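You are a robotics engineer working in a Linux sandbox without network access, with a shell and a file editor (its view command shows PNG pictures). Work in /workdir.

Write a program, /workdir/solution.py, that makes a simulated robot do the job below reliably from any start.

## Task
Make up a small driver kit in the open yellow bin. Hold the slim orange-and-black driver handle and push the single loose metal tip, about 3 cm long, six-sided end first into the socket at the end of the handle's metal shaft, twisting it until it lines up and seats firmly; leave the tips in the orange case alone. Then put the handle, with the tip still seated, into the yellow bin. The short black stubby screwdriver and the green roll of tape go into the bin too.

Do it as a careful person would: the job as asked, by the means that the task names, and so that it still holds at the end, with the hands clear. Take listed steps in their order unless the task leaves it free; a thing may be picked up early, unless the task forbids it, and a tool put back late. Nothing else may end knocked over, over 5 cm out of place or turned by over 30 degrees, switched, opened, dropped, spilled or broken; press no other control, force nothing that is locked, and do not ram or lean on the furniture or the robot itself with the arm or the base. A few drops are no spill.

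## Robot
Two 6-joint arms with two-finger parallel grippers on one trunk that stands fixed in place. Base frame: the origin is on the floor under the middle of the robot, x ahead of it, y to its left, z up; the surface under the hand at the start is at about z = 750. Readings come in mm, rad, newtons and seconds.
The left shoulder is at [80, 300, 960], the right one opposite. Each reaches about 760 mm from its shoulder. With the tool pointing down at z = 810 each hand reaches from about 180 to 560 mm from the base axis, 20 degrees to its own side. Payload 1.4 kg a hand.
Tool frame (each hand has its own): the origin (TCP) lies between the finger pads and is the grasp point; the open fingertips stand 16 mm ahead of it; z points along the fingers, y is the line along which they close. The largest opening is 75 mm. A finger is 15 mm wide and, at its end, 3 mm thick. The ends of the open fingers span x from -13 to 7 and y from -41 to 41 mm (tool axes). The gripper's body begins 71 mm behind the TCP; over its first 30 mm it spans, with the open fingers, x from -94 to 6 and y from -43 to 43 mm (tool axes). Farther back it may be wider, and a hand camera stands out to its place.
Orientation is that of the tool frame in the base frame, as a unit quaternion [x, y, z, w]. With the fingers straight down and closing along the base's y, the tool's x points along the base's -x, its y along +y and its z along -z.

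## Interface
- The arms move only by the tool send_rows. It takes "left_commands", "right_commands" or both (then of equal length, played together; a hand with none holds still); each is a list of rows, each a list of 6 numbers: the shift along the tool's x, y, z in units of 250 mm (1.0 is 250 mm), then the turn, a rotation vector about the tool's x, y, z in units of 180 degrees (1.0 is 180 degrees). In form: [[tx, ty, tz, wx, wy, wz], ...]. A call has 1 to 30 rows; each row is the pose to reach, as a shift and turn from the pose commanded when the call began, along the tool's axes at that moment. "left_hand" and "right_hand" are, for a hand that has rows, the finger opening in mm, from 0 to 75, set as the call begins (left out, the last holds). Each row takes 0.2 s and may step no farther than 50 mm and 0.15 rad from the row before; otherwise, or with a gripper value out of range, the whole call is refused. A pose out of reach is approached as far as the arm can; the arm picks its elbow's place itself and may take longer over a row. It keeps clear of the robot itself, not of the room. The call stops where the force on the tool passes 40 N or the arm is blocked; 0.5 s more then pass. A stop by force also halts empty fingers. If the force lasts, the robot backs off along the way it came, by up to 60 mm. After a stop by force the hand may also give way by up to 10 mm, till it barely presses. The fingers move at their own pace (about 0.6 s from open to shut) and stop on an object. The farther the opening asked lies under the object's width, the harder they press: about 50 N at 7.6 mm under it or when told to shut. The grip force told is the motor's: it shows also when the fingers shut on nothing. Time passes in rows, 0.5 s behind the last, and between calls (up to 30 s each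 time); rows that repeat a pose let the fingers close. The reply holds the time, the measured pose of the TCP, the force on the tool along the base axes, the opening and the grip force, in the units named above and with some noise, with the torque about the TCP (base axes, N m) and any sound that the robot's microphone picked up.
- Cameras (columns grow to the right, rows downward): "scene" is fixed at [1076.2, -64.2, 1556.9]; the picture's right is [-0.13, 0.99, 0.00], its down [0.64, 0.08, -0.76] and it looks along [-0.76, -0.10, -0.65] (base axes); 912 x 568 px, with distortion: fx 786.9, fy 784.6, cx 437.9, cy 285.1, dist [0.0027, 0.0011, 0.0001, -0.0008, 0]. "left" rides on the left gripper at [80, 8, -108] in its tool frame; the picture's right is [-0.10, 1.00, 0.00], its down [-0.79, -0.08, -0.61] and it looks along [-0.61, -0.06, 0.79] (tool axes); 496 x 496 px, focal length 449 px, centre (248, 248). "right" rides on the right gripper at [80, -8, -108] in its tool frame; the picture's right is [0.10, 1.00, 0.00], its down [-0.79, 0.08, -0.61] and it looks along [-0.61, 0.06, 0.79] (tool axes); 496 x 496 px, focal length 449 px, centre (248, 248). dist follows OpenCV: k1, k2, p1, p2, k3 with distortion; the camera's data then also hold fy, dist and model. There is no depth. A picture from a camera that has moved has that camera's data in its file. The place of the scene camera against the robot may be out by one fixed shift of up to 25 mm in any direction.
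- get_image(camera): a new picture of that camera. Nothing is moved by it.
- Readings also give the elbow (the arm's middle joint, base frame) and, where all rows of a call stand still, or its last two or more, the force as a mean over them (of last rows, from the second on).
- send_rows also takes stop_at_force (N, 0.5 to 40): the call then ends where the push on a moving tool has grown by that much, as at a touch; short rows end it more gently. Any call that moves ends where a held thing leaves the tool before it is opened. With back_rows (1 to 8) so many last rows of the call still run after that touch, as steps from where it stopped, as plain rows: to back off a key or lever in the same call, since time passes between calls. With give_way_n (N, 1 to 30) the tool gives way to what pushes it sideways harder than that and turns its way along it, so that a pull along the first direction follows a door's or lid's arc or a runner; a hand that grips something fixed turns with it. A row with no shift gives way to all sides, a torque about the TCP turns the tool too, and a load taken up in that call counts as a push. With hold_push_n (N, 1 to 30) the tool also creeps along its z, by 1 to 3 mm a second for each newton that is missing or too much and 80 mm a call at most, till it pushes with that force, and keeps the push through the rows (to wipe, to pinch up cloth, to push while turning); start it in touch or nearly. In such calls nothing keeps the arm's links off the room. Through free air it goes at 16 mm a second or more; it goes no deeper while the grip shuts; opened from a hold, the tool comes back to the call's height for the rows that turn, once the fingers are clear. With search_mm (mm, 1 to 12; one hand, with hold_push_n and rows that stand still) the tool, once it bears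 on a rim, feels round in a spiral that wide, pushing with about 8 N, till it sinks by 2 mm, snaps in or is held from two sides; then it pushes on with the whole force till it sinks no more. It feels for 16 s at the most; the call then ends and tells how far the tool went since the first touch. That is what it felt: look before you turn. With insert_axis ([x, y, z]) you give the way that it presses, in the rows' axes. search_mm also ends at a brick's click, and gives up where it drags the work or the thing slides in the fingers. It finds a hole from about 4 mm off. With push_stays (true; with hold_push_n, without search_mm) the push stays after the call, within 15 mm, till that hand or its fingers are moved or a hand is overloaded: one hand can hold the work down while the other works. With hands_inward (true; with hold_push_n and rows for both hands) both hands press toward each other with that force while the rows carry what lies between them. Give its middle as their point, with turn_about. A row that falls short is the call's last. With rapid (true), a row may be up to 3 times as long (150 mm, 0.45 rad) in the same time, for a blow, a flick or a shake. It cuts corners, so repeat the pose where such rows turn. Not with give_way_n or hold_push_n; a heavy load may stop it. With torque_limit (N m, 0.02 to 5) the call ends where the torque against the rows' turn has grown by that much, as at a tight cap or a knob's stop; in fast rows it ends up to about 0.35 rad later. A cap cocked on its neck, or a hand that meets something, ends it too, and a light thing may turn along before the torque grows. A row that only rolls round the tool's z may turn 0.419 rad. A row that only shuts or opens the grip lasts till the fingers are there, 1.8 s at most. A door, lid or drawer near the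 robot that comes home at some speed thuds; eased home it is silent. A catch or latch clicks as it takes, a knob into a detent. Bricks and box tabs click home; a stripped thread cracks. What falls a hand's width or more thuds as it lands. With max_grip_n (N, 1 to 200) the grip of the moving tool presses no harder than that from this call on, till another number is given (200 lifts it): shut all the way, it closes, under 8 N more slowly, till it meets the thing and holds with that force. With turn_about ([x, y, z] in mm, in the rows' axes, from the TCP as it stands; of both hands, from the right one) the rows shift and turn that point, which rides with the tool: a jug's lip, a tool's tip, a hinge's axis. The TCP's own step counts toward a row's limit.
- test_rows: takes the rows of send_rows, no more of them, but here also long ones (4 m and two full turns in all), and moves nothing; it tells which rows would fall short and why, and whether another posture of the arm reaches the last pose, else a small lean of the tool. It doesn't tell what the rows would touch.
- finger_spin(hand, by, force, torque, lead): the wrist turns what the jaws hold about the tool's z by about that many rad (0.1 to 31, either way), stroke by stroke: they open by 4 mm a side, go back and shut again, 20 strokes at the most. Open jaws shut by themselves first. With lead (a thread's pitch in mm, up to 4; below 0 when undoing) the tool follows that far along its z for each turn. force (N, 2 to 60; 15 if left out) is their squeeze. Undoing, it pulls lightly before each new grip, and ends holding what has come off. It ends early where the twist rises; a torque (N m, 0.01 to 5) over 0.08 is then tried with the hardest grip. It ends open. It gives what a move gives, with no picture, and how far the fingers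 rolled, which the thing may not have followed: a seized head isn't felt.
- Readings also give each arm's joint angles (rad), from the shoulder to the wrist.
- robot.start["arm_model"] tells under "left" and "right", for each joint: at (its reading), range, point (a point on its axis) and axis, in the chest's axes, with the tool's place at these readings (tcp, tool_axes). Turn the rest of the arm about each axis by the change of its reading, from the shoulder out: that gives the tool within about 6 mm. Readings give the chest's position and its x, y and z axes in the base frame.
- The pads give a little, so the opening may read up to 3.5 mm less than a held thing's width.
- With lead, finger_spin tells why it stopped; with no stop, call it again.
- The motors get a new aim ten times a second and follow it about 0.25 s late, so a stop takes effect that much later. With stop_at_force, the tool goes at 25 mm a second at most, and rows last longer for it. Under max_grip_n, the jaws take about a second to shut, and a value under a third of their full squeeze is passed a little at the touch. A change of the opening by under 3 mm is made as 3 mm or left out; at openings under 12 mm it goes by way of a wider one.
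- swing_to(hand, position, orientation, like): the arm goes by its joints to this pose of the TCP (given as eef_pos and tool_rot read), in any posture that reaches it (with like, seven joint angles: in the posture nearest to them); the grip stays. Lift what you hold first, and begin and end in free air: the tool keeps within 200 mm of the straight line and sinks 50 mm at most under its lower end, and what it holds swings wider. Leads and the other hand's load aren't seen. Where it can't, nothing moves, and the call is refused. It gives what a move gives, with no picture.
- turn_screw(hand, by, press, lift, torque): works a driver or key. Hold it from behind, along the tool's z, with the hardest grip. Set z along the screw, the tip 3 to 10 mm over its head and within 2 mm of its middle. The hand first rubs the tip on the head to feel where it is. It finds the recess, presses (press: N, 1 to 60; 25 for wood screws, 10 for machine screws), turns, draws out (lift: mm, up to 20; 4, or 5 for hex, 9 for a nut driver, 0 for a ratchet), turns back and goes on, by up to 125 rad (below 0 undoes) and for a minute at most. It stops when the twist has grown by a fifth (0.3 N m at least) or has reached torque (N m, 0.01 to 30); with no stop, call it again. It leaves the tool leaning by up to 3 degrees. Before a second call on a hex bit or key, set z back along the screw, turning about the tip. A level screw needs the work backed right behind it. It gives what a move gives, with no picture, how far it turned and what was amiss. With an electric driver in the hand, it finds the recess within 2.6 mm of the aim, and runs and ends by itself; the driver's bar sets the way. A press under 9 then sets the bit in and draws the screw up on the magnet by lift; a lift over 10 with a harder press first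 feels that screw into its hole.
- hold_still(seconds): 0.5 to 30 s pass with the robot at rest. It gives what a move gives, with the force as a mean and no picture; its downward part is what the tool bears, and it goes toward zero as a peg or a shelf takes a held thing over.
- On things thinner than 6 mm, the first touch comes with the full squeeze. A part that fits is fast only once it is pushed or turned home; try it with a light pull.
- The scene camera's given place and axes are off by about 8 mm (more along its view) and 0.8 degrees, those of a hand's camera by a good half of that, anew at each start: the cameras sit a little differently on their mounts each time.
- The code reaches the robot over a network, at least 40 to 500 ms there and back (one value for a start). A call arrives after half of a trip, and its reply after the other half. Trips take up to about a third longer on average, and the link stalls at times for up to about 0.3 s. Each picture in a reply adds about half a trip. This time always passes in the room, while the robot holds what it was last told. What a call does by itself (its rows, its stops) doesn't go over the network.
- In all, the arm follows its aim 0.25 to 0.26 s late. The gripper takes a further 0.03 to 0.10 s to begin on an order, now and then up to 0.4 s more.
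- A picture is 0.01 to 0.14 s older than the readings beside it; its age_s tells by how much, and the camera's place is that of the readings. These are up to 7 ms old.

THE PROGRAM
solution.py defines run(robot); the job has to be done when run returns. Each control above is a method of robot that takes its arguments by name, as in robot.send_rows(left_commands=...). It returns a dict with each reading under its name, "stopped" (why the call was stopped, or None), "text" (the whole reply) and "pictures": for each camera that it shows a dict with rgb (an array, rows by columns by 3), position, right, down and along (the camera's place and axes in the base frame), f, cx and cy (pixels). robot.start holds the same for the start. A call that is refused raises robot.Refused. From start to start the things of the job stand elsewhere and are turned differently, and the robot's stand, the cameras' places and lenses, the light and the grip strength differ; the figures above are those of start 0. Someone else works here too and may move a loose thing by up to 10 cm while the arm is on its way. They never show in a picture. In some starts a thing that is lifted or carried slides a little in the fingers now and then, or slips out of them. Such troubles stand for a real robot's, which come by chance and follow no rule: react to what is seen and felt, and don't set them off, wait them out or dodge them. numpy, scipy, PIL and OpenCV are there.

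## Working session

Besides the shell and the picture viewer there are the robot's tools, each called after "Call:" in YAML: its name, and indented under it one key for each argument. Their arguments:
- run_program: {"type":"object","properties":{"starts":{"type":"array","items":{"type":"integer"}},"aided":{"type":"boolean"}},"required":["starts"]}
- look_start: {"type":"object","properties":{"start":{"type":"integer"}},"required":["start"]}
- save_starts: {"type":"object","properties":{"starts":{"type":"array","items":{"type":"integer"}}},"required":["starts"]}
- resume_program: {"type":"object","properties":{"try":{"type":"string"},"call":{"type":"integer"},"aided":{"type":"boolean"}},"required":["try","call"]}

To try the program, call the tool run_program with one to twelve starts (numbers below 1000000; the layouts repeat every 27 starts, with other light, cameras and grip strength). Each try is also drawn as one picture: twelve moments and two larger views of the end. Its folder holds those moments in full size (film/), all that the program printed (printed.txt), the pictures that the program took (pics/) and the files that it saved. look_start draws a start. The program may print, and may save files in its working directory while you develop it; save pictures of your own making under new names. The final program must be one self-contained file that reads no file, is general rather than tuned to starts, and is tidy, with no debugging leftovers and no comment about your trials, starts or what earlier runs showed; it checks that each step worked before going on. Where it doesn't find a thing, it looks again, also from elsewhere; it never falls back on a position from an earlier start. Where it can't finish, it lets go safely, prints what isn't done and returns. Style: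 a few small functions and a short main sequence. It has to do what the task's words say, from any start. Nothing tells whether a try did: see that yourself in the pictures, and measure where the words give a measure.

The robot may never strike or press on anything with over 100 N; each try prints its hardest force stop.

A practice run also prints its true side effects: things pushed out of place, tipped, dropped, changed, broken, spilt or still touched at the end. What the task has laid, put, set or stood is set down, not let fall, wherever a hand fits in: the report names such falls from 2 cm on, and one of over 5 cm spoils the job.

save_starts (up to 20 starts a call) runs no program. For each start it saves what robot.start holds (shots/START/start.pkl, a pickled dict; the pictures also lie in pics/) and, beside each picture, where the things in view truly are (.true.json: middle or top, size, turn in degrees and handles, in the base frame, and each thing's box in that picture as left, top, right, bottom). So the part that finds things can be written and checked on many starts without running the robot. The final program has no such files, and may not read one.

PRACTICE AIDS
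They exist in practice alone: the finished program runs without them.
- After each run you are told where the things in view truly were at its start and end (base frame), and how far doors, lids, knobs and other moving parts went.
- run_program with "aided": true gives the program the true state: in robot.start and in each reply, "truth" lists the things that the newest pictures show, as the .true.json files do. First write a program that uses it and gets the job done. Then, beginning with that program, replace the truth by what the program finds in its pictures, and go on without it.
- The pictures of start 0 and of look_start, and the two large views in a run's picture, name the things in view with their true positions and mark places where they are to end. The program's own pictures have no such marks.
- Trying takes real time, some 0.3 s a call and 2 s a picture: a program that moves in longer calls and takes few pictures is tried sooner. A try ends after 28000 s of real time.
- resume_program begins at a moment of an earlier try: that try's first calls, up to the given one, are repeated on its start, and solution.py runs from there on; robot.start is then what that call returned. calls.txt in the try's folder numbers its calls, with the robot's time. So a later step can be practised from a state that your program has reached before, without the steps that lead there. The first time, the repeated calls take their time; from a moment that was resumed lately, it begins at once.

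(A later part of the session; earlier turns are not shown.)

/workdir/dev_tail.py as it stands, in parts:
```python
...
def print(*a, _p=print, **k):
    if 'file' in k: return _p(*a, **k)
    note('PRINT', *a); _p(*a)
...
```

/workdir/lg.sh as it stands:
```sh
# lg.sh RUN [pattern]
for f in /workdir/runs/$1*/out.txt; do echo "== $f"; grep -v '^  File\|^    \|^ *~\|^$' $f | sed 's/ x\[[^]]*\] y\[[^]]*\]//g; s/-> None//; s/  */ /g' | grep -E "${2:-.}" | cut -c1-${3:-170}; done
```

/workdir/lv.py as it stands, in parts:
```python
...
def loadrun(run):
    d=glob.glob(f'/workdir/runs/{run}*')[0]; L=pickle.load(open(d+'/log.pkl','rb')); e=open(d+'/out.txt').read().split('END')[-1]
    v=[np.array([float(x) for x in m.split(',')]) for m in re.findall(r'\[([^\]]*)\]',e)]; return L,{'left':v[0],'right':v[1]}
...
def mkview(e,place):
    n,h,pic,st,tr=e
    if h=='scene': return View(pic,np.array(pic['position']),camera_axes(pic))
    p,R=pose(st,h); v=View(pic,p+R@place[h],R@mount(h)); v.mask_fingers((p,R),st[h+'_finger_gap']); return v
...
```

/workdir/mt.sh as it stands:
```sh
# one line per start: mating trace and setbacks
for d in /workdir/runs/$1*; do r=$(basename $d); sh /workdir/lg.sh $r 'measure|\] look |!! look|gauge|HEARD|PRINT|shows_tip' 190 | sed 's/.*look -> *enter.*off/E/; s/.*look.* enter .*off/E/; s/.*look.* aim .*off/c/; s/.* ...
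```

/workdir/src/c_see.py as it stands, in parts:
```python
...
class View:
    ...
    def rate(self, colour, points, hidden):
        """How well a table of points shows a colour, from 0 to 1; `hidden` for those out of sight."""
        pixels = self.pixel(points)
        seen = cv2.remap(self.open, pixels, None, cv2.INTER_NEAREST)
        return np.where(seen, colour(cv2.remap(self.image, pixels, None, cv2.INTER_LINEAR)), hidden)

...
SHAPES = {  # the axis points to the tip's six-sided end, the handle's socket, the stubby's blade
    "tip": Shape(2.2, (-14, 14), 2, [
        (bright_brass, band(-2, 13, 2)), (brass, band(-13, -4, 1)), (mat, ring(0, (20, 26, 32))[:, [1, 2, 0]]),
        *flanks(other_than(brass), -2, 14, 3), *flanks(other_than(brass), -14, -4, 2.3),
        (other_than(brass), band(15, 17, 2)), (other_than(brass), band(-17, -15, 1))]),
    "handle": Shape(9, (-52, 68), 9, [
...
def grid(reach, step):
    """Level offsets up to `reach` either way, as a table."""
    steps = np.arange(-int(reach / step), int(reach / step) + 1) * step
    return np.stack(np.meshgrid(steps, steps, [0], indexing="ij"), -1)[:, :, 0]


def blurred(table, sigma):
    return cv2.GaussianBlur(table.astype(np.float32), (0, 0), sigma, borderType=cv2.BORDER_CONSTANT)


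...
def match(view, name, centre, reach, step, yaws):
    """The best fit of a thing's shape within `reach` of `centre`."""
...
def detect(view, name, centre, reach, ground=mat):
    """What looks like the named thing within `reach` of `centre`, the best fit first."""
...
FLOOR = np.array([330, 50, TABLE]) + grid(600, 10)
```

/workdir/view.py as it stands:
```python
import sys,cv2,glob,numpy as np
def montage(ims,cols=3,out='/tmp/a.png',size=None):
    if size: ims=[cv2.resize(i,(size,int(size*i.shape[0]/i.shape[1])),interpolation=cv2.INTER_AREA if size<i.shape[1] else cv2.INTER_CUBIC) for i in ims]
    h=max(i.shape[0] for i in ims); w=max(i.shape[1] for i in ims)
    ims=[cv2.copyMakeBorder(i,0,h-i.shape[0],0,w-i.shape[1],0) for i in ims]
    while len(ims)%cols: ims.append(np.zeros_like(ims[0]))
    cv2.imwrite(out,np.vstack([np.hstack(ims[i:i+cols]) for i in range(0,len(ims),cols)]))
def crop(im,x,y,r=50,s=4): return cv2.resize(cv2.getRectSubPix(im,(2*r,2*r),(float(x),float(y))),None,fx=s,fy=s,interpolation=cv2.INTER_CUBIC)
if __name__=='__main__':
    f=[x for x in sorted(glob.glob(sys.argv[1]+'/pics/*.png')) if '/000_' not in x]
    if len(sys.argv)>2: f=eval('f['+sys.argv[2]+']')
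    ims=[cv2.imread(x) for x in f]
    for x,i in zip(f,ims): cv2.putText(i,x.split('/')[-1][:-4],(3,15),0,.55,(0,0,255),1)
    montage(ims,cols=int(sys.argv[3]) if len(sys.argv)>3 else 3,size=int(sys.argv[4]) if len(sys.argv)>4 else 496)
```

Call:
run_program:
  starts: [157,115]

```text
start 157: the program ran to its end; ended at 1047 s after 636 calls; force stops 0; side effects: none; picture: runs/067_start157/film.png
truly, at the start (base frame, mm): bit handle middle [226.0, 297.0, 759.0], turned -45.0 degrees; parts bin middle [555.0, 21.0, 816.0], turned 136.0 degrees; insulating tape middle [366.0, 272.0, 759.0], turned 56.0 degrees; stubby screwdriver middle [73.0, 477.0, 766.0], turned -57.0 degrees; laptop bottom shell middle [529.0, 434.0, 775.0], turned 135.0 degrees; laptop display middle [550.0, 435.0, 758.0], turned 135.0 degrees; tweezers middle [214.0, 505.0, 754.0], turned 135.0 degrees; soldering iron cord middle [713.0, 251.0, 778.0]; display hinge rail middle [711.0, 336.0, 754.0], turned -138.0 degrees; disc drive tray middle [733.0, 233.0, 764.0], slid to 0.0 (shut 0.0, open 95.0); disc drive middle [743.0, 238.0, 765.0], turned 142.0 degrees; palm rest middle [752.0, 241.0, 756.0], turned 135.0 degrees
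truly, at the end (base frame, mm): bit handle middle [226.0, 297.0, 759.0], turned -45.0 degrees; parts bin middle [560.0, 27.0, 818.0], turned 137.0 degrees; insulating tape middle [364.0, 38.0, 759.0], turned -160.0 degrees; stubby screwdriver middle [372.0, 123.0, 766.0], turned -159.0 degrees; tweezers middle [214.0, 505.0, 754.0], turned 135.0 degrees; laptop bottom shell middle [529.0, 434.0, 775.0], turned 135.0 degrees; laptop display middle [550.0, 435.0, 758.0], turned 135.0 degrees; T10 star bit middle [338.0, 94.0, 752.0], turned 132.0 degrees
truly, parts that move: disc drive tray slides from 0 (shut) to 95 (open) mm: 0 at the start, 0 to 0 on the way, 0 at the end; bench socket switch turns from -14 (shut) to 14 (open) degrees: -14 at the start, -14 to -14 on the way, -14 at the end; disc drive eject button slides from 0 (shut) to 2 (open) mm: -0 at the start, -0 to -0 on the way, -0 at the end; fan rotor turns from 0 (shut) to 360 (open) degrees: 0 at the start, 0 to 0 on the way, 0 at the end; bit case lid turns from 0 (shut) to 180 (open) degrees: 180 at the start, 180 to 180 on the way, 180 at the end; tweezers leg turns from 0 (shut) to 6 (open) degrees: -0 at the start, -0 to -0 on the way, -0 at the end
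Setback: the handle was not found.
Setback: the handle was not found.
Setback: the handle was not found.
Not done: the handle is not in the bin.
Setback: the fingers came down on top of something at the stubby.
Setback: the fingers came down on top of something at the stubby.
Setback: the stubby does not lie as it did.
Not done: the stubby is not in the bin.
Setback: the fingers came down on top of something at the tape.
Setback: the fingers came down on top of something at the tape.
Setback: the fingers came down on top of something at the tape.
Not done: the tape is not in the bin.
Not done: the tip is not seated in the handle.

start 115: the program ran to its end; ended at 779 s after 450 calls; force stops 0; side effects: none; picture: runs/067_start115/film.png
truly, at the start (base frame, mm): bit handle middle [520.0, 0.0, 759.0], turned -90.0 degrees; parts bin middle [557.0, -428.0, 816.0], turned 91.0 degrees; insulating tape middle [470.0, -136.0, 759.0], turned -7.0 degrees; stubby screwdriver middle [548.0, 77.0, 766.0], turned 129.0 degrees; T10 star bit middle [480.0, -215.0, 752.0], turned -90.0 degrees; tweezers leg middle [652.0, 153.0, 754.0], turned to -0.0 degrees (shut 0.0, open 6.0); tweezers middle [658.0, 156.0, 754.0], turned 90.0 degrees; small plastic cup middle [700.0, 380.0, 772.0], turned 90.0 degrees; steel parts dish middle [730.0, 200.0, 759.0], turned 86.0 degrees
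truly, at the end (base frame, mm): bit handle middle [547.0, -452.0, 764.0], turned -90.0 degrees; parts bin middle [558.0, -427.0, 813.0], turned 91.0 degrees; insulating tape middle [625.0, -394.0, 764.0], turned 63.0 degrees; stubby screwdriver middle [548.0, 77.0, 766.0], turned 129.0 degrees; T10 star bit middle [493.0, -453.0, 763.0], turned -90.0 degrees
truly, parts that move: tweezers leg turns from 0 (shut) to 6 (open) degrees: -0 at the start, -0 to -0 on the way, -0 at the end; disc drive eject button slides from 0 (shut) to 2 (open) mm: -0 at the start, -0 to -0 on the way, -0 at the end; bench socket switch turns from -14 (shut) to 14 (open) degrees: -14 at the start, -14 to -14 on the way, -14 at the end; disc drive tray slides from 0 (shut) to 95 (open) mm: 0 at the start, 0 to 0 on the way, 0 at the end; bit case lid turns from 0 (shut) to 180 (open) degrees: 180 at the start, 180 to 180 on the way, 180 at the end; multimeter dial turns from 0 (shut) to 120 (open) degrees: 0 at the start, 0 to 0 on the way, 0 at the end
Setback: the tip could not be brought before the socket.
Setback: the stubby was not found.
Setback: the stubby does not lie as it did.
Setback: the stubby does not lie as it did.
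Not done: the stubby is not in the bin.
```

```bash
cd /workdir; sh mt.sh 067_start115 500; sh lg.sh 067_start115 'stubby|!!' 130 | grep -v 's0\.[0-3].*s0\.[0-3]' | head -34;  sh lg.sh 067_start157 'handle|touch' 130 | grep -v 's0\.[0-2].*s0\.[0-2]' | head -40
```

```text
067_start115 M- M(41.6 f61.9 t19.9 0.) M(41.7 f57.4 t20.1 -0.) - - - - - !! the tip could not be brought before the socket. M(42.1 f58.6 t20.1 0.) M(42.2 f60.2 t20.1 0.) - P [-7.6 -1.7 -3.] c [-1. -1.6 -3.] c [-1.2 -0.3 -2.5] c [-1.2 -0.1 -2.2] E [1.8 0.3 -0.2] E [4.6 0.1 -0.3] g7.65 snap g12.61 S True !! the stubby was not found. !! the stubby does not lie as it did. !! the stubby does not lie as it did. !! Not done: the stubby is not in the bin. 

== /workdir/runs/067_start115/out.txt
[148] !! look Failed('a part is hidden from the camera')
[151] !! look Failed('the tip is not to be seen')
[154] !! look Failed('a part is hidden from the camera')
[157] !! look Failed('the tip is not to be seen')
[160] !! look Failed('a part is hidden from the camera')
[191] !! look Failed('a part is hidden from the camera')
[272] in_bin stubby -> False 
[272] find stubby
 [273] candidates stubby [330. 50. 750.] 520 -> () 
 [305] candidates stubby [330. 50. 750.] 520 -> () 
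 [309] candidates stubby [330. 50. 750.] 520 -> (stubby[ 699.4 -106.4] 261 s0.42) 
 [313] candidates stubby [ 699.4 -106.4 767. ] 160 -> () 
 [325] candidates stubby [330. 50. 750.] 520 -> (stubby[691.9 441.3] 9 s0.03) 
 [329] candidates stubby [330. 50. 750.] 520 -> () 
 [337] candidates stubby [330. 50. 750.] 520 -> (stubby[ 415. -364.6] 280 s0.02) 
 [341] candidates stubby [330. 50. 750.] 520 -> () 
 [345] candidates stubby [330. 50. 750.] 520 -> () 
 [349] candidates stubby [330. 50. 750.] 520 -> () 
 [353] candidates stubby [330. 50. 750.] 520 -> (stubby[ 317. -394.6] 338 s0.03) 
 [353] !! find Failed('the stubby was not found')
[353] PRINT Setback: the stubby was not found.
[357] in_bin stubby -> False 
[357] find stubby
 [358] candidates stubby [330. 50. 750.] 520 -> (stubby[570.7 71. ] 128 s0.92) 
 [363] candidates stubby [570.7 71. 767. ] 160 -> (stubby[580.2 45. ] 133 s0.95, stubby[711.1 212.4] 290 s0.05) 
 [367] candidates stubby [580.2 45. 767. ] 130 -> (stubby[570.5 39.6] 133 s0.60, stubby[664.2 123. ] 280 s0.18) 
[367] choose_grip stubby[580.2 45. ] 133 s0.95 right (G(0,-20,4.0,0,0)) 
[368] choose_grip stubby[580.2 45. ] 133 s0.95 left list30 -> G(0,-35,7.0,0,0) 
[368] approach left stubby[580.2 45. ] 133 s0.95 G(0,-35,7.0,0,0)
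 [372] !! sight Failed('the stubby does not lie as it did')
[372] PRINT Setback: the stubby does not lie as it did.
[384] in_bin stubby -> False 
[384] find stubby
== /workdir/runs/067_start157/out.txt
[13] in_bin handle -> False 
[13] find handle
 [49] candidates handle [330. 50. 750.] 520 -> () 
 [53] candidates handle [330. 50. 750.] 520 -> (handle[ 458.2 -366.6] 133 s0.09) 
 [57] candidates handle [330. 50. 750.] 520 -> (handle[267.4 349.3] 293 s0.11) 
 [65] candidates handle [330. 50. 750.] 520 -> (handle[664.7 547.7] 352 s0.12) 
 [73] candidates handle [330. 50. 750.] 520 -> (handle[235.4 355.6] 320 s0.11) 
 [81] candidates handle [330. 50. 750.] 520 -> () 
 [85] candidates handle [330. 50. 750.] 520 -> () 
 [89] candidates handle [330. 50. 750.] 520 -> () 
 [93] !! find Failed('the handle was not found')
[93] PRINT Setback: the handle was not found.
[97] in_bin handle -> False 
 [119] touch right [355.6 130.7 765. ] -> True [ 0.4 -0.9 5.7]
 [121] touch right [351.8 130.6 770.7] -> False [ 0.6 -0.7 1.1]
 [123] touch right [350.9 131.2 771.8] -> False [ 0.5 -0.4 -0.2]
[126] find handle
 [145] candidates handle [330. 50. 750.] 520 -> () 
 [149] candidates handle [330. 50. 750.] 520 -> (handle[263.1 347. ] 303 s0.10) 
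 [153] candidates handle [330. 50. 750.] 520 -> (handle[664.5 547.8] 352 s0.11) 
 [157] candidates handle [330. 50. 750.] 520 -> (handle[236.8 356.5] 315 s0.12) 
 [161] candidates handle [330. 50. 750.] 520 -> () 
 [165] candidates handle [330. 50. 750.] 520 -> () 
 [165] !! find Failed('the handle was not found')
[165] PRINT Setback: the handle was not found.
 [184] touch right [325.7 113.6 765. ] -9 -> True [0.4 1.4 5. ]
[194] in_bin handle -> False 
[194] find handle
 [228] candidates handle [330. 50. 750.] 520 -> () 
 [236] candidates handle [330. 50. 750.] 520 -> (handle[265. 345.8] 302 s0.10) 
 [244] candidates handle [330. 50. 750.] 520 -> (handle[663. 548.7] 351 s0.11) 
 [252] candidates handle [330. 50. 750.] 520 -> (handle[235.1 355.7] 319 s0.11) 
 [260] candidates handle [330. 50. 750.] 520 -> () 
 [264] candidates handle [330. 50. 750.] 520 -> () 
 [268] candidates handle [330. 50. 750.] 520 -> () 
 [272] !! find Failed('the handle was not found')
[272] PRINT Setback: the handle was not found.
[284] PRINT Not done: the handle is not in the bin.
 [310] touch left [ 32.5 505.5 765. ] -> False [-0.2 -0.3 1.1]
```

```bash
cd /workdir; python - <<'EOF'
from lv import *
ims=[]
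for run,ns in (('067_start115',(147,148,151,191,273,363,367,372)),('067_start157',(14,57,73,))):
  L,place=loadrun(run)
  for e in L:
    if e[0] in ns and e[1]!='geo':
        im=np.ascontiguousarray(e[2]['rgb'][...,::-1]); cv2.putText(im,f'{e[0]}',(3,18),0,.6,(0,0,255),2); ims.append(im)
montage(ims,4,size=400)
EOF
sh lg.sh 067_start115 . 150 | sed -n '/^\[273\]/,$p' | head -0; sh lg.sh 067_start115 'candidates stubby' 130 | head -12; sh lg.sh 067_start157 'touch right|top of' 100 | sed -n '5,12p'
```

```text
== /workdir/runs/067_start115/out.txt
 [273] candidates stubby [330. 50. 750.] 520 -> () 
 [278] candidates stubby [330. 50. 750.] 520 -> (stubby[242.4 10.4] 226 s0.12, stubby[561.2 54.5] 147 s0.10) 
 [285] candidates stubby [330. 50. 750.] 520 -> (stubby[692.6 217.6] 352 s0.10, stubby[688.9 346.6] 144 s0.10) 
 [293] candidates stubby [330. 50. 750.] 520 -> (stubby[158.1 104.1] 74 s0.14, stubby[ 473.8 -134.4] 229 s0.08) 
 [301] candidates stubby [330. 50. 750.] 520 -> (stubby[531.3 54. ] 113 s0.09, stubby[135.9 -29.4] 156 s0.03) 
 [305] candidates stubby [330. 50. 750.] 520 -> () 
 [309] candidates stubby [330. 50. 750.] 520 -> (stubby[ 699.4 -106.4] 261 s0.42) 
 [313] candidates stubby [ 699.4 -106.4 767. ] 160 -> () 
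 [317] candidates stubby [330. 50. 750.] 520 -> (stubby[244.5 203.7] 113 s0.14, stubby[573.8 71.2] 132 s0.14) 
 [321] candidates stubby [330. 50. 750.] 520 -> (stubby[ 468.4 -134.9] 117 s0.15, stubby[ 224.4 -173.1] 288 s0.13) 
 [325] candidates stubby [330. 50. 750.] 520 -> (stubby[691.9 441.3] 9 s0.03) 
 [184] touch right [325.7 113.6 765. ] -9 -> True [0.4 1.4 5. ]
 [349] touch right [306.1 198.3 765. ] -> True [ 1.8 3.4 13.1]
 [349] !! pick Failed('the fingers came down on top of something at the stubby')
[349] PRINT Setback: the fingers came down on top of something at the stubby.
 [376] touch right [305.7 198.7 765. ] -> True [-1.2 1.2 12.3]
 [376] !! pick Failed('the fingers came down on top of something at the stubby')
[376] PRINT Setback: the fingers came down on top of something at the stubby.
 [551] touch right [371.9 77. 765. ] -> True [ 3. 2.1 17.1]
```

View /tmp/a.png

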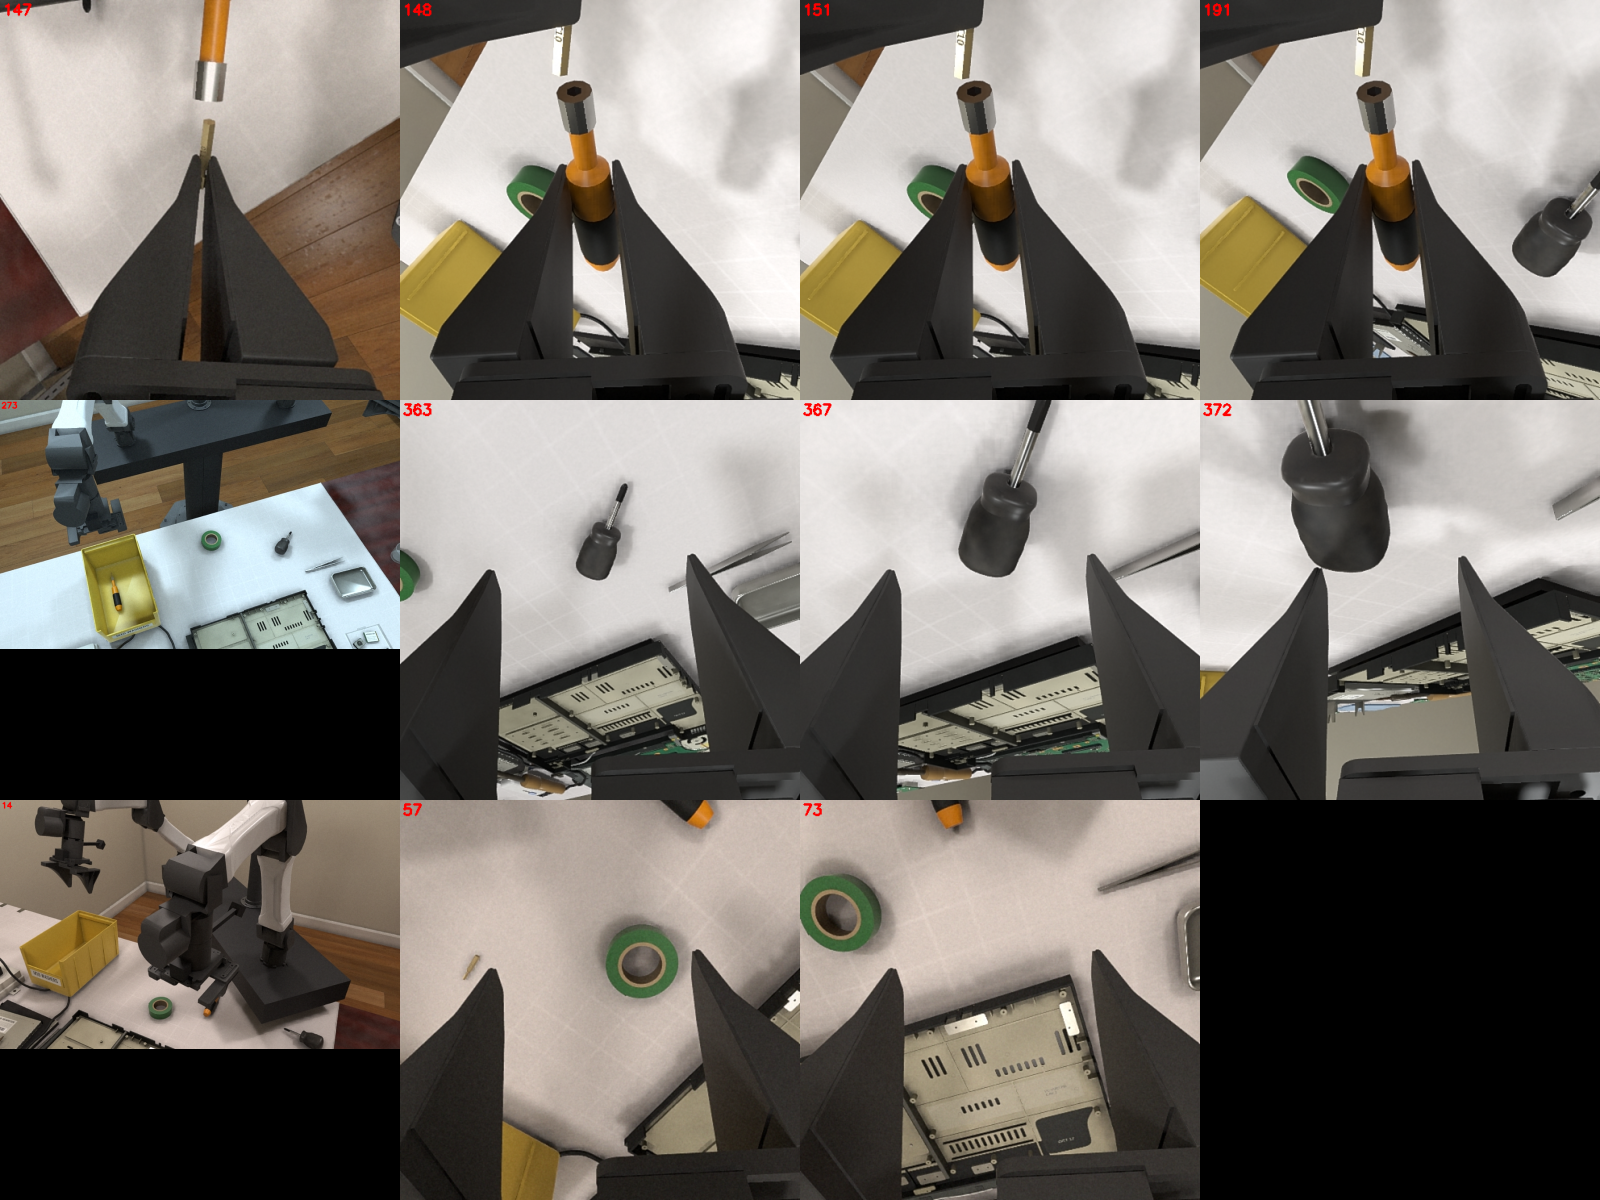

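```bash
cd /workdir; python - <<'EOF'
from lv import *
L,place=loadrun('067_start115'); E={e[0]:e for e in L if e[1]!='geo'}
v=mkview(E[273],place); print(detect(v,'stubby',FLOOR.mean((0,1)),520))
shape=SHAPES['stubby']; step=3; points=np.array([330,50,767])+grid(520,step)
colour, around = v.rate(black, points, 0), max(2.3 * shape.radius, 10) / step
blob = blurred(colour, shape.radius / step)
peaks = (blob == ndimage.maximum_filter(blob, int(30 / step))) & (blob > 0.02)
b2 = np.maximum(blob - 1.6 * blurred(colour, around), blob / 20) * blurred(v.rate(mat, points, 0.8), around) ** 2
o=np.argsort(-b2[peaks])[:9]; print(np.c_[points[peaks][o][:,:2],b2[peaks][o]*100])
print(match(v,'stubby',np.array([570,71,767.]),15,1.5,np.arange(110,150,5)))
ims=[cv2.resize(np.dstack([(np.clip(x,0,1)*255).astype(np.uint8)]*3),(400,400)) for x in (colour,v.rate(mat,points,.8))]
for n in (148,151):
    v=mkview(E[n],place); c=v.image[20:110,170:260]; ims+=[cv2.resize((np.clip(c/1.3,0,1)*255).astype(np.uint8)[...,::-1],(400,400),interpolation=0)]
    np.set_printoptions(precision=2); 
    if n==148: print(v.image[80,185:215:2].T, E[n][2]['rgb'][80,185:215:2].T)
montage(ims,4,size=400)
EOF
```

```text
[Thing(name='stubby', centre=array([ 734.2, -114.8,  767. ]), yaw=np.int64(103), score=np.float32(0.18940113), slant=0), Thing(name='stubby', centre=array([734. ,  50.7, 767. ]), yaw=np.int64(257), score=np.float32(0.16165185), slant=0)]
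[[ 567.    74.    22.3]
 [ 744.  -271.    14.1]
 [ 477.  -127.    11.5]
 [ 711.   203.    10.1]
 [ 729.    47.     8.5]
 [ 732.  -124.     7.7]
 [ 786.    59.     5.2]
 [ 789.  -130.     4.3]
 [ 702.   386.     3.2]]
Thing(name='stubby', centre=array([570.,  68., 767.]), yaw=np.int64(125), score=np.float32(0.7848304), slant=0)
[[0.95 0.95 1.06 1.06 1.05 1.06 1.06 0.86 0.5  0.5  0.49 0.47 0.98 0.93 0.93]
 [0.94 0.95 1.08 1.07 1.07 1.08 1.08 0.82 0.43 0.44 0.44 0.42 0.99 0.93 0.93]
 [0.93 0.93 1.09 1.08 1.08 1.09 1.07 0.71 0.29 0.3  0.3  0.31 0.97 0.93 0.93]] [[229 230 255 254 253 255 255 207 120 121 120 113 239 226 225]
 [223 224 255 254 253 255 255 195 103 105 104 100 234 221 220]
 [218 218 255 254 253 255 252 167  67  70  70  73 225 216 215]]
```

View /tmp/a.png

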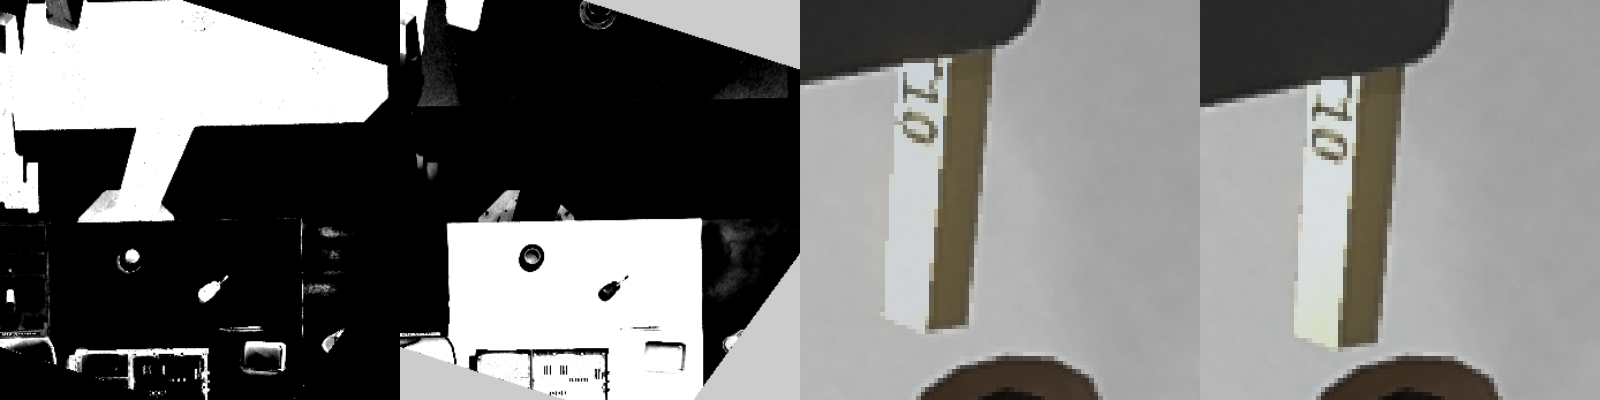

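```bash
cd /workdir && wc -l src/*.py && cat src/a_head.py src/c_see.py
```

```text
   62 src/a_head.py
  199 src/b_arm.py
  264 src/c_see.py
   62 src/d_bin.py
   66 src/e_eyes.py
  384 src/f_grip.py
  344 src/g_mate.py
   73 src/h_main.py
 1454 total
"""Seat the loose tip in the driver handle, then put handle, stubby driver and tape into the bin.

Lengths are in mm and forces in N. A pose is a pair (position, rotation matrix) in the base frame.
"""
import re
from contextlib import suppress
from dataclasses import dataclass, replace
from itertools import product

import cv2
import numpy as np
from scipy import ndimage, optimize, stats
from scipy.spatial.transform import Rotation

TABLE = 750.0
UP = np.array([0.0, 0.0, 1.0])
SIDE = {"left": 1, "right": -1}
OTHER = {"left": "right", "right": "left"}


class Failed(Exception):
    """A step did not work out."""


def unit(v):
    return np.asarray(v, float) / np.linalg.norm(v)


def ramp(v, zero, one):
    return np.clip((v - zero) / (one - zero), 0, 1)


def heading(degrees):
    return np.array([np.cos(np.radians(degrees)), np.sin(np.radians(degrees)), 0.0])


def bearing(v):
    return np.degrees(np.arctan2(v[1], v[0]))


def rx(a):
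    return np.array([[1, 0, 0], [0, np.cos(a), -np.sin(a)], [0, np.sin(a), np.cos(a)]])


def ry(a):
    return np.array([[np.cos(a), 0, np.sin(a)], [0, 1, 0], [-np.sin(a), 0, np.cos(a)]])


def rz(a):
    return np.array([[np.cos(a), -np.sin(a), 0], [np.sin(a), np.cos(a), 0], [0, 0, 1]])


def turned(degrees):
    """Rotation matrix of a rotation vector in degrees."""
    return Rotation.from_rotvec(np.radians(degrees)).as_matrix()


def down(yaw, pitch=0, roll=0):
    """Fingers down, tool x heading `yaw`; then rolled about that heading and pitched about tool y."""
    return rz(np.radians(yaw)) @ rx(np.pi + np.radians(roll)) @ ry(np.radians(pitch))


# ---------------------------------------------------------------- pictures

class View:
    """A picture with its camera. Colours are scaled so that the pale mat is white, and its shadows grey."""

    def __init__(self, picture, origin, axes):
        self.origin, self.axes = origin, axes
        self.focal = np.array([picture["f"], picture.get("fy", picture["f"])])
        self.centre = np.array([picture["cx"], picture["cy"]]) - 0.5
        self.dist = picture.get("dist", np.zeros(5))
        rgb = picture["rgb"].astype(np.float32)
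        top = rgb.max(2)
        pale = rgb.min(2) > 0.68 * top
        pale &= top >= np.percentile(top[pale], 70)
        image = rgb / np.median(rgb[pale], 0)
        grey = ramp(light(image), 0.2, 0.3) * ramp(np.ptp(image, axis=2) / (light(image) + 0.05), 0.3, 0.15)
        grey *= ramp(abs(image @ np.float32([1, -2, 1])) / (light(image) + 0.05), 0.14, 0.07)
        cast = cv2.GaussianBlur(image * grey[..., None], (0, 0), 7) + 0.02
        self.image = image * (cast[..., :1] / cast[..., 2:]) ** np.float32([-0.5, 0, 0.5])
        self.open = np.ones(top.shape, np.float32)
        self.trust = 0.5  # how well a part of a thing is taken to fit where it is out of sight

    def mask_fingers(self, pose, gap):
        """Mark where the camera's own gripper hides the room."""
        p, R = pose
        rows, columns = np.indices(self.open.shape)
        flat = (np.stack([columns, rows], -1) - self.centre) / self.focal
        eye, ray = (self.origin - p) @ R, np.dstack([flat, self.open]) @ self.axes.T @ R
        step = (eye[0] - 9) / np.maximum(-ray[..., 0], 1e-3)
        y, z = eye[1] + ray[..., 1] * step, eye[2] + ray[..., 2] * step
        y_far = abs(eye[1] + ray[..., 1] * step * (1.2 + (16 - z) / 100))
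        beside = abs(y) > gap / 2 + 8 + (16 - z) / 2.5
        self.open *= (z > 19) | ((z > -66) & ((y_far < gap / 2) | beside))

    def pixel(self, points):
        u = ((points - self.origin) @ self.axes).astype(np.float32)
        x, y = np.moveaxis(np.clip(u[..., :2] / np.maximum(u[..., 2:], 1), -1.3, 1.3), -1, 0)
        k1, k2, p1, p2, k3 = self.dist
        r = x * x + y * y
        bent = [x * k + 2 * p1 * x * y + p2 * (r + 2 * x * x), y * k + 2 * p2 * x * y + p1 * (r + 2 * y * y)]
        return (np.stack(bent, -1) * self.focal + self.centre).astype(np.float32)

    def sample(self, points):
        return cv2.remap(self.image, self.pixel(points), None, cv2.INTER_LINEAR)

    def rate(self, colour, points, hidden):
        """How well a table of points shows a colour, from 0 to 1; `hidden` for those out of sight."""
        pixels = self.pixel(points)
        seen = cv2.remap(self.open, pixels, None, cv2.INTER_NEAREST)
        return np.where(seen, colour(cv2.remap(self.image, pixels, None, cv2.INTER_LINEAR)), hidden)

    def strip(self, start, along, across, s, t):
        return self.sample(start + s[:, None, None] * along + t[None, :, None] * across)

    def frame(self, point, axis):
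        """For a rod through a point: the direction across it in the picture, and that toward the camera."""
        across = unit(np.cross(axis, point - self.origin))
        return across, np.cross(axis, across)


def light(c):
    return (c[..., 0] + c[..., 1] + c[..., 2]) / 3


def warmth(c):
    return (c[..., 0] - c[..., 2]) / (c[..., 0] + c[..., 2] + 0.1)


def hue(c):
    return (c[..., 1] - c[..., 2]) / np.maximum(c[..., 0] - c[..., 2], 0.02)


def orange(c):
    return ramp(warmth(c), 0.22, 0.38) * ramp(hue(c), 0.75, 0.65) * ramp(c[..., 0], 0.3, 0.45)


def yellow(c):
    return ramp(warmth(c), 0.1, 0.22) * ramp(hue(c), 0.6, 0.7)


def brass(c):
    return ramp(warmth(c), 0.02, 0.11) * ramp(warmth(c), 0.6, 0.45) * ramp(hue(c), 0.35, 0.55)


def clean_brass(c):
    """Brass as against wood, and against what is orange or yellow."""
    return ramp(warmth(c), 0.02, 0.11) * ramp(warmth(c), 0.5, 0.35) * ramp(hue(c), 0.48, 0.6)


def bright_brass(c):
    return brass(c) * ramp(light(c), 0.17, 0.32)


def green(c):
    return ramp((c[..., 1] - np.maximum(c[..., 0], c[..., 2])) / (c[..., 1] + 0.05), 0.06, 0.15)


def black(c):
    return ramp(light(c), 0.6, 0.42) * ramp(abs(c[..., 0] - c[..., 1]) / (light(c) + 0.1), 0.16, 0.08)


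def contrast(c):
    """For points in pairs, inside and outside of a black body."""
    inside, outside = c[:, ::2], c[:, 1::2]
    brighter = ramp(light(outside) / (light(inside) + 0.02), 1.05, 1.5)
    return np.repeat(np.maximum(brighter, black(inside) - black(outside)), 2, axis=1)


def mat(c):
    return ramp(light(c), 0.3, 0.5) * ramp(abs(warmth(c)), 0.16, 0.06) * (1 - green(c))


def other_than(colour):
    return lambda c: 1 - colour(c)


# ---------------------------------------------------------------- finding things on the table

def band(start, end, radius):
    """Points on the near side of a cylinder, as (along, across, toward the camera)."""
    return np.array([(s, radius * t, radius * np.sqrt(1 - t * t))
                     for s in np.linspace(start, end, 8) for t in (-0.85, -0.45, 0, 0.45, 0.85)])


def flanks(colour, start, end, offset):
    """The ground on either side of a rod."""
    return [(colour, np.array([(s, side * (offset + k), 0) for s in np.linspace(start, end, 8) for k in (0, 2)]))
            for side in (-1, 1)]


def outlines(start, end, radius, depth=1):
    """The two edges of a dark rod."""
    return [(contrast, np.array([(s, side * t, 0) for s in np.linspace(start, end, 6) for k in (2.5, 4.5)
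                                 for t in (depth * (radius - k), radius + k)])) for side in (-1, 1)]


def rim(end, radius, degrees):
    """The outline of a dark rod's flat end; a fourth coordinate runs across the rod toward that outline."""
    out = np.sign(end)
    return contrast, np.array([(end + out * k, (radius + k) * np.sin(a), 0, out * (radius + k) * np.cos(a))
                               for a in np.radians(degrees) for k in (-2.5, 2.5, -4.5, 4.5)])


def ring(height, radii, start=0, end=360):
    return np.array([(height, *(r * heading(a))[:2]) for r in radii for a in np.arange(start, end, 15)])


@dataclass
class Shape:
    """A turned body: its radius, its ends along its axis, the height of its middle over the table, and
    the colours that groups of points show. The first colour is the one that catches the eye."""
    radius: float
    ends: tuple
    height: float
    marks: list


SHAPES = {  # the axis points to the tip's six-sided end, the handle's socket, the stubby's blade
    "tip": Shape(2.2, (-14, 14), 2, [
        (bright_brass, band(-2, 13, 2)), (brass, band(-13, -4, 1)), (mat, ring(0, (20, 26, 32))[:, [1, 2, 0]]),
        *flanks(other_than(brass), -2, 14, 3), *flanks(other_than(brass), -14, -4, 2.3),
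        (other_than(brass), band(15, 17, 2)), (other_than(brass), band(-17, -15, 1))]),
    "handle": Shape(9, (-52, 68), 9, [
        (orange, band(-2.5, 15, 8.4)), (orange, band(23, 37, 3.7)), (black, band(-39, -4.5, 9.1)),
        (other_than(orange), band(40.5, 49, 4.8)), *flanks(other_than(orange), 24, 50, 5), *outlines(-37, -6, 9.1)]),
    "stubby": Shape(17.5, (-20, 70), 17, [
        (black, band(-15, 15, 16)), (black, band(20, 29, 11)), *outlines(-13, 10, 17),
        rim(-19, 15, range(-60, 61, 20)), rim(31, 12, (-75, -55, -35, 35, 55, 75)), *outlines(44, 68, 2, 0),
        (contrast, np.array([(s, t, 0) for t in (-1, 0, 1) for s in (63, 77, 66, 83)]))]),
    "tape": Shape(31, (0, 0), 9.5, [
        (green, ring(9.5, (23, 26, 30))), (other_than(green), ring(9.5, (12, 19.5))),
        (other_than(green), np.r_[ring(9.5, (33,), 180), ring(-9.5, (33,), 0, 180)])]),
}


@dataclass
class Thing:
    name: str
    centre: np.ndarray
    yaw: float
    score: float = 0.0
    slant: np.ndarray = 0  # by how much it lies elsewhere for each mm that the table is higher

    def spine(self):
        return self.centre + np.linspace(*SHAPES[self.name].ends, 8)[:, None] * heading(self.yaw)


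def grid(reach, step):
    """Level offsets up to `reach` either way, as a table."""
    steps = np.arange(-int(reach / step), int(reach / step) + 1) * step
    return np.stack(np.meshgrid(steps, steps, [0], indexing="ij"), -1)[:, :, 0]


def blurred(table, sigma):
    return cv2.GaussianBlur(table.astype(np.float32), (0, 0), sigma, borderType=cv2.BORDER_CONSTANT)


def best_first(things):
    return sorted(things, key=lambda thing: -thing.score)


def match(view, name, centre, reach, step, yaws):
    """The best fit of a thing's shape within `reach` of `centre`."""
    axes = [UP if name == "tape" else heading(yaw) for yaw in yaws]
    frames = np.array([[axis, *view.frame(centre, axis)] for axis in axes])
    frames = np.concatenate([frames, frames[:, 2:] * np.sign(frames[:, :1] @ (centre - view.origin))[..., None]], 1)
    centres = centre + grid(reach, step).reshape(-1, 3)
    score = 1.0
    for k, (colour, marks) in enumerate(SHAPES[name].marks):
        points = (centres[:, None, None] + marks @ frames[:, :marks.shape[1]]).reshape(-1, len(marks), 3)
        score = score * np.sqrt(0.02 + 0.98 * view.rate(colour, points, view.trust if k else 0.1).mean(1))
    best = score >= 0.995 * score.max()
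    place, turn = np.divmod(np.flatnonzero(best)[best.sum() // 2], len(yaws))
    return Thing(name, centres[place], yaws[turn] % 360, score.max())


def refine(view, thing):
    for step, turn in ((1.0, 3), (0.4, 1)):
        yaws = thing.yaw + turn * np.arange(-3, 4)
        yaws = {"tape": [0], "tip": [*yaws, *yaws + 180]}.get(thing.name, yaws)
        thing = match(view, thing.name, thing.centre, 4 * step, step, yaws)
    return thing


def detect(view, name, centre, reach, ground=mat):
    """What looks like the named thing within `reach` of `centre`, the best fit first."""
    shape = SHAPES[name]
    step = min(3.0, shape.radius / 2.2)
    points = np.array([centre[0], centre[1], TABLE + shape.height]) + grid(reach, step)
    colour, around = view.rate(shape.marks[0][0], points, 0), max(2.3 * shape.radius, 10) / step
    blob = blurred(colour, shape.radius / step)
    peaks = (blob == ndimage.maximum_filter(blob, int(30 / step))) & (blob > 0.02)
    blob = np.maximum(blob - 1.6 * blurred(colour, around), blob / 20) * blurred(view.rate(ground, points, 0.8), around) ** 2
    yaws = np.arange(0, 1 if name == "tape" else 360, 5)
    found = [match(view, name, point, 6 * step + 2, max(step, 1.5), yaws[::3])
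             for point in points[peaks][np.argsort(-blob[peaks])[:7]]]
    found = [match(view, name, thing.centre, 4 * step + 2, max(0.7 * step, 1), yaws) for thing in best_first(found)[:3]]
    return best_first(refine(view, thing) for thing in best_first(found)[:2])


def find_end(view, point, axis, colour, radius, length, reach):
    """The end of a coloured rod that runs along `axis` from near `point`, and how clearly it shows."""
    across, _ = view.frame(point, axis)
    s, t = np.arange(-reach - 4, reach + length, 0.2), np.arange(-reach - radius - 2, reach + radius + 2, 0.2)
    strip = colour(view.strip(point, axis, across, s, t)).astype(np.float32)
    s, t = np.meshgrid(np.arange(-4, length, 0.2), np.arange(-radius - 2, radius + 2, 0.2), indexing="ij")
    rod, front, sides = (s > 0) & (abs(t) < radius), (s < 0) & (abs(t) < radius), (s > 0) & (abs(t) > radius)
    kernel = rod / rod.sum() - front / front.sum() / 2 - sides / sides.sum() / 2
    score = cv2.matchTemplate(strip, kernel.astype(np.float32), cv2.TM_CCORR)
    i, j = np.unravel_index(score.argmax(), score.shape)
    return point + axis * (0.2 * i - reach) + across * (0.2 * j - reach), score[i, j]


def find_tip_end(view, end, axis, reach):
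    """The middle of the tip's six-sided end, whose face shows, and how clearly."""
    rim = 2 * view.frame(end, axis)[1]
    seen, score = find_end(view, end - rim, axis, brass, 2.1, 8, reach)
    return seen + rim, score


FLOOR = np.array([330, 50, TABLE]) + grid(600, 10)
```

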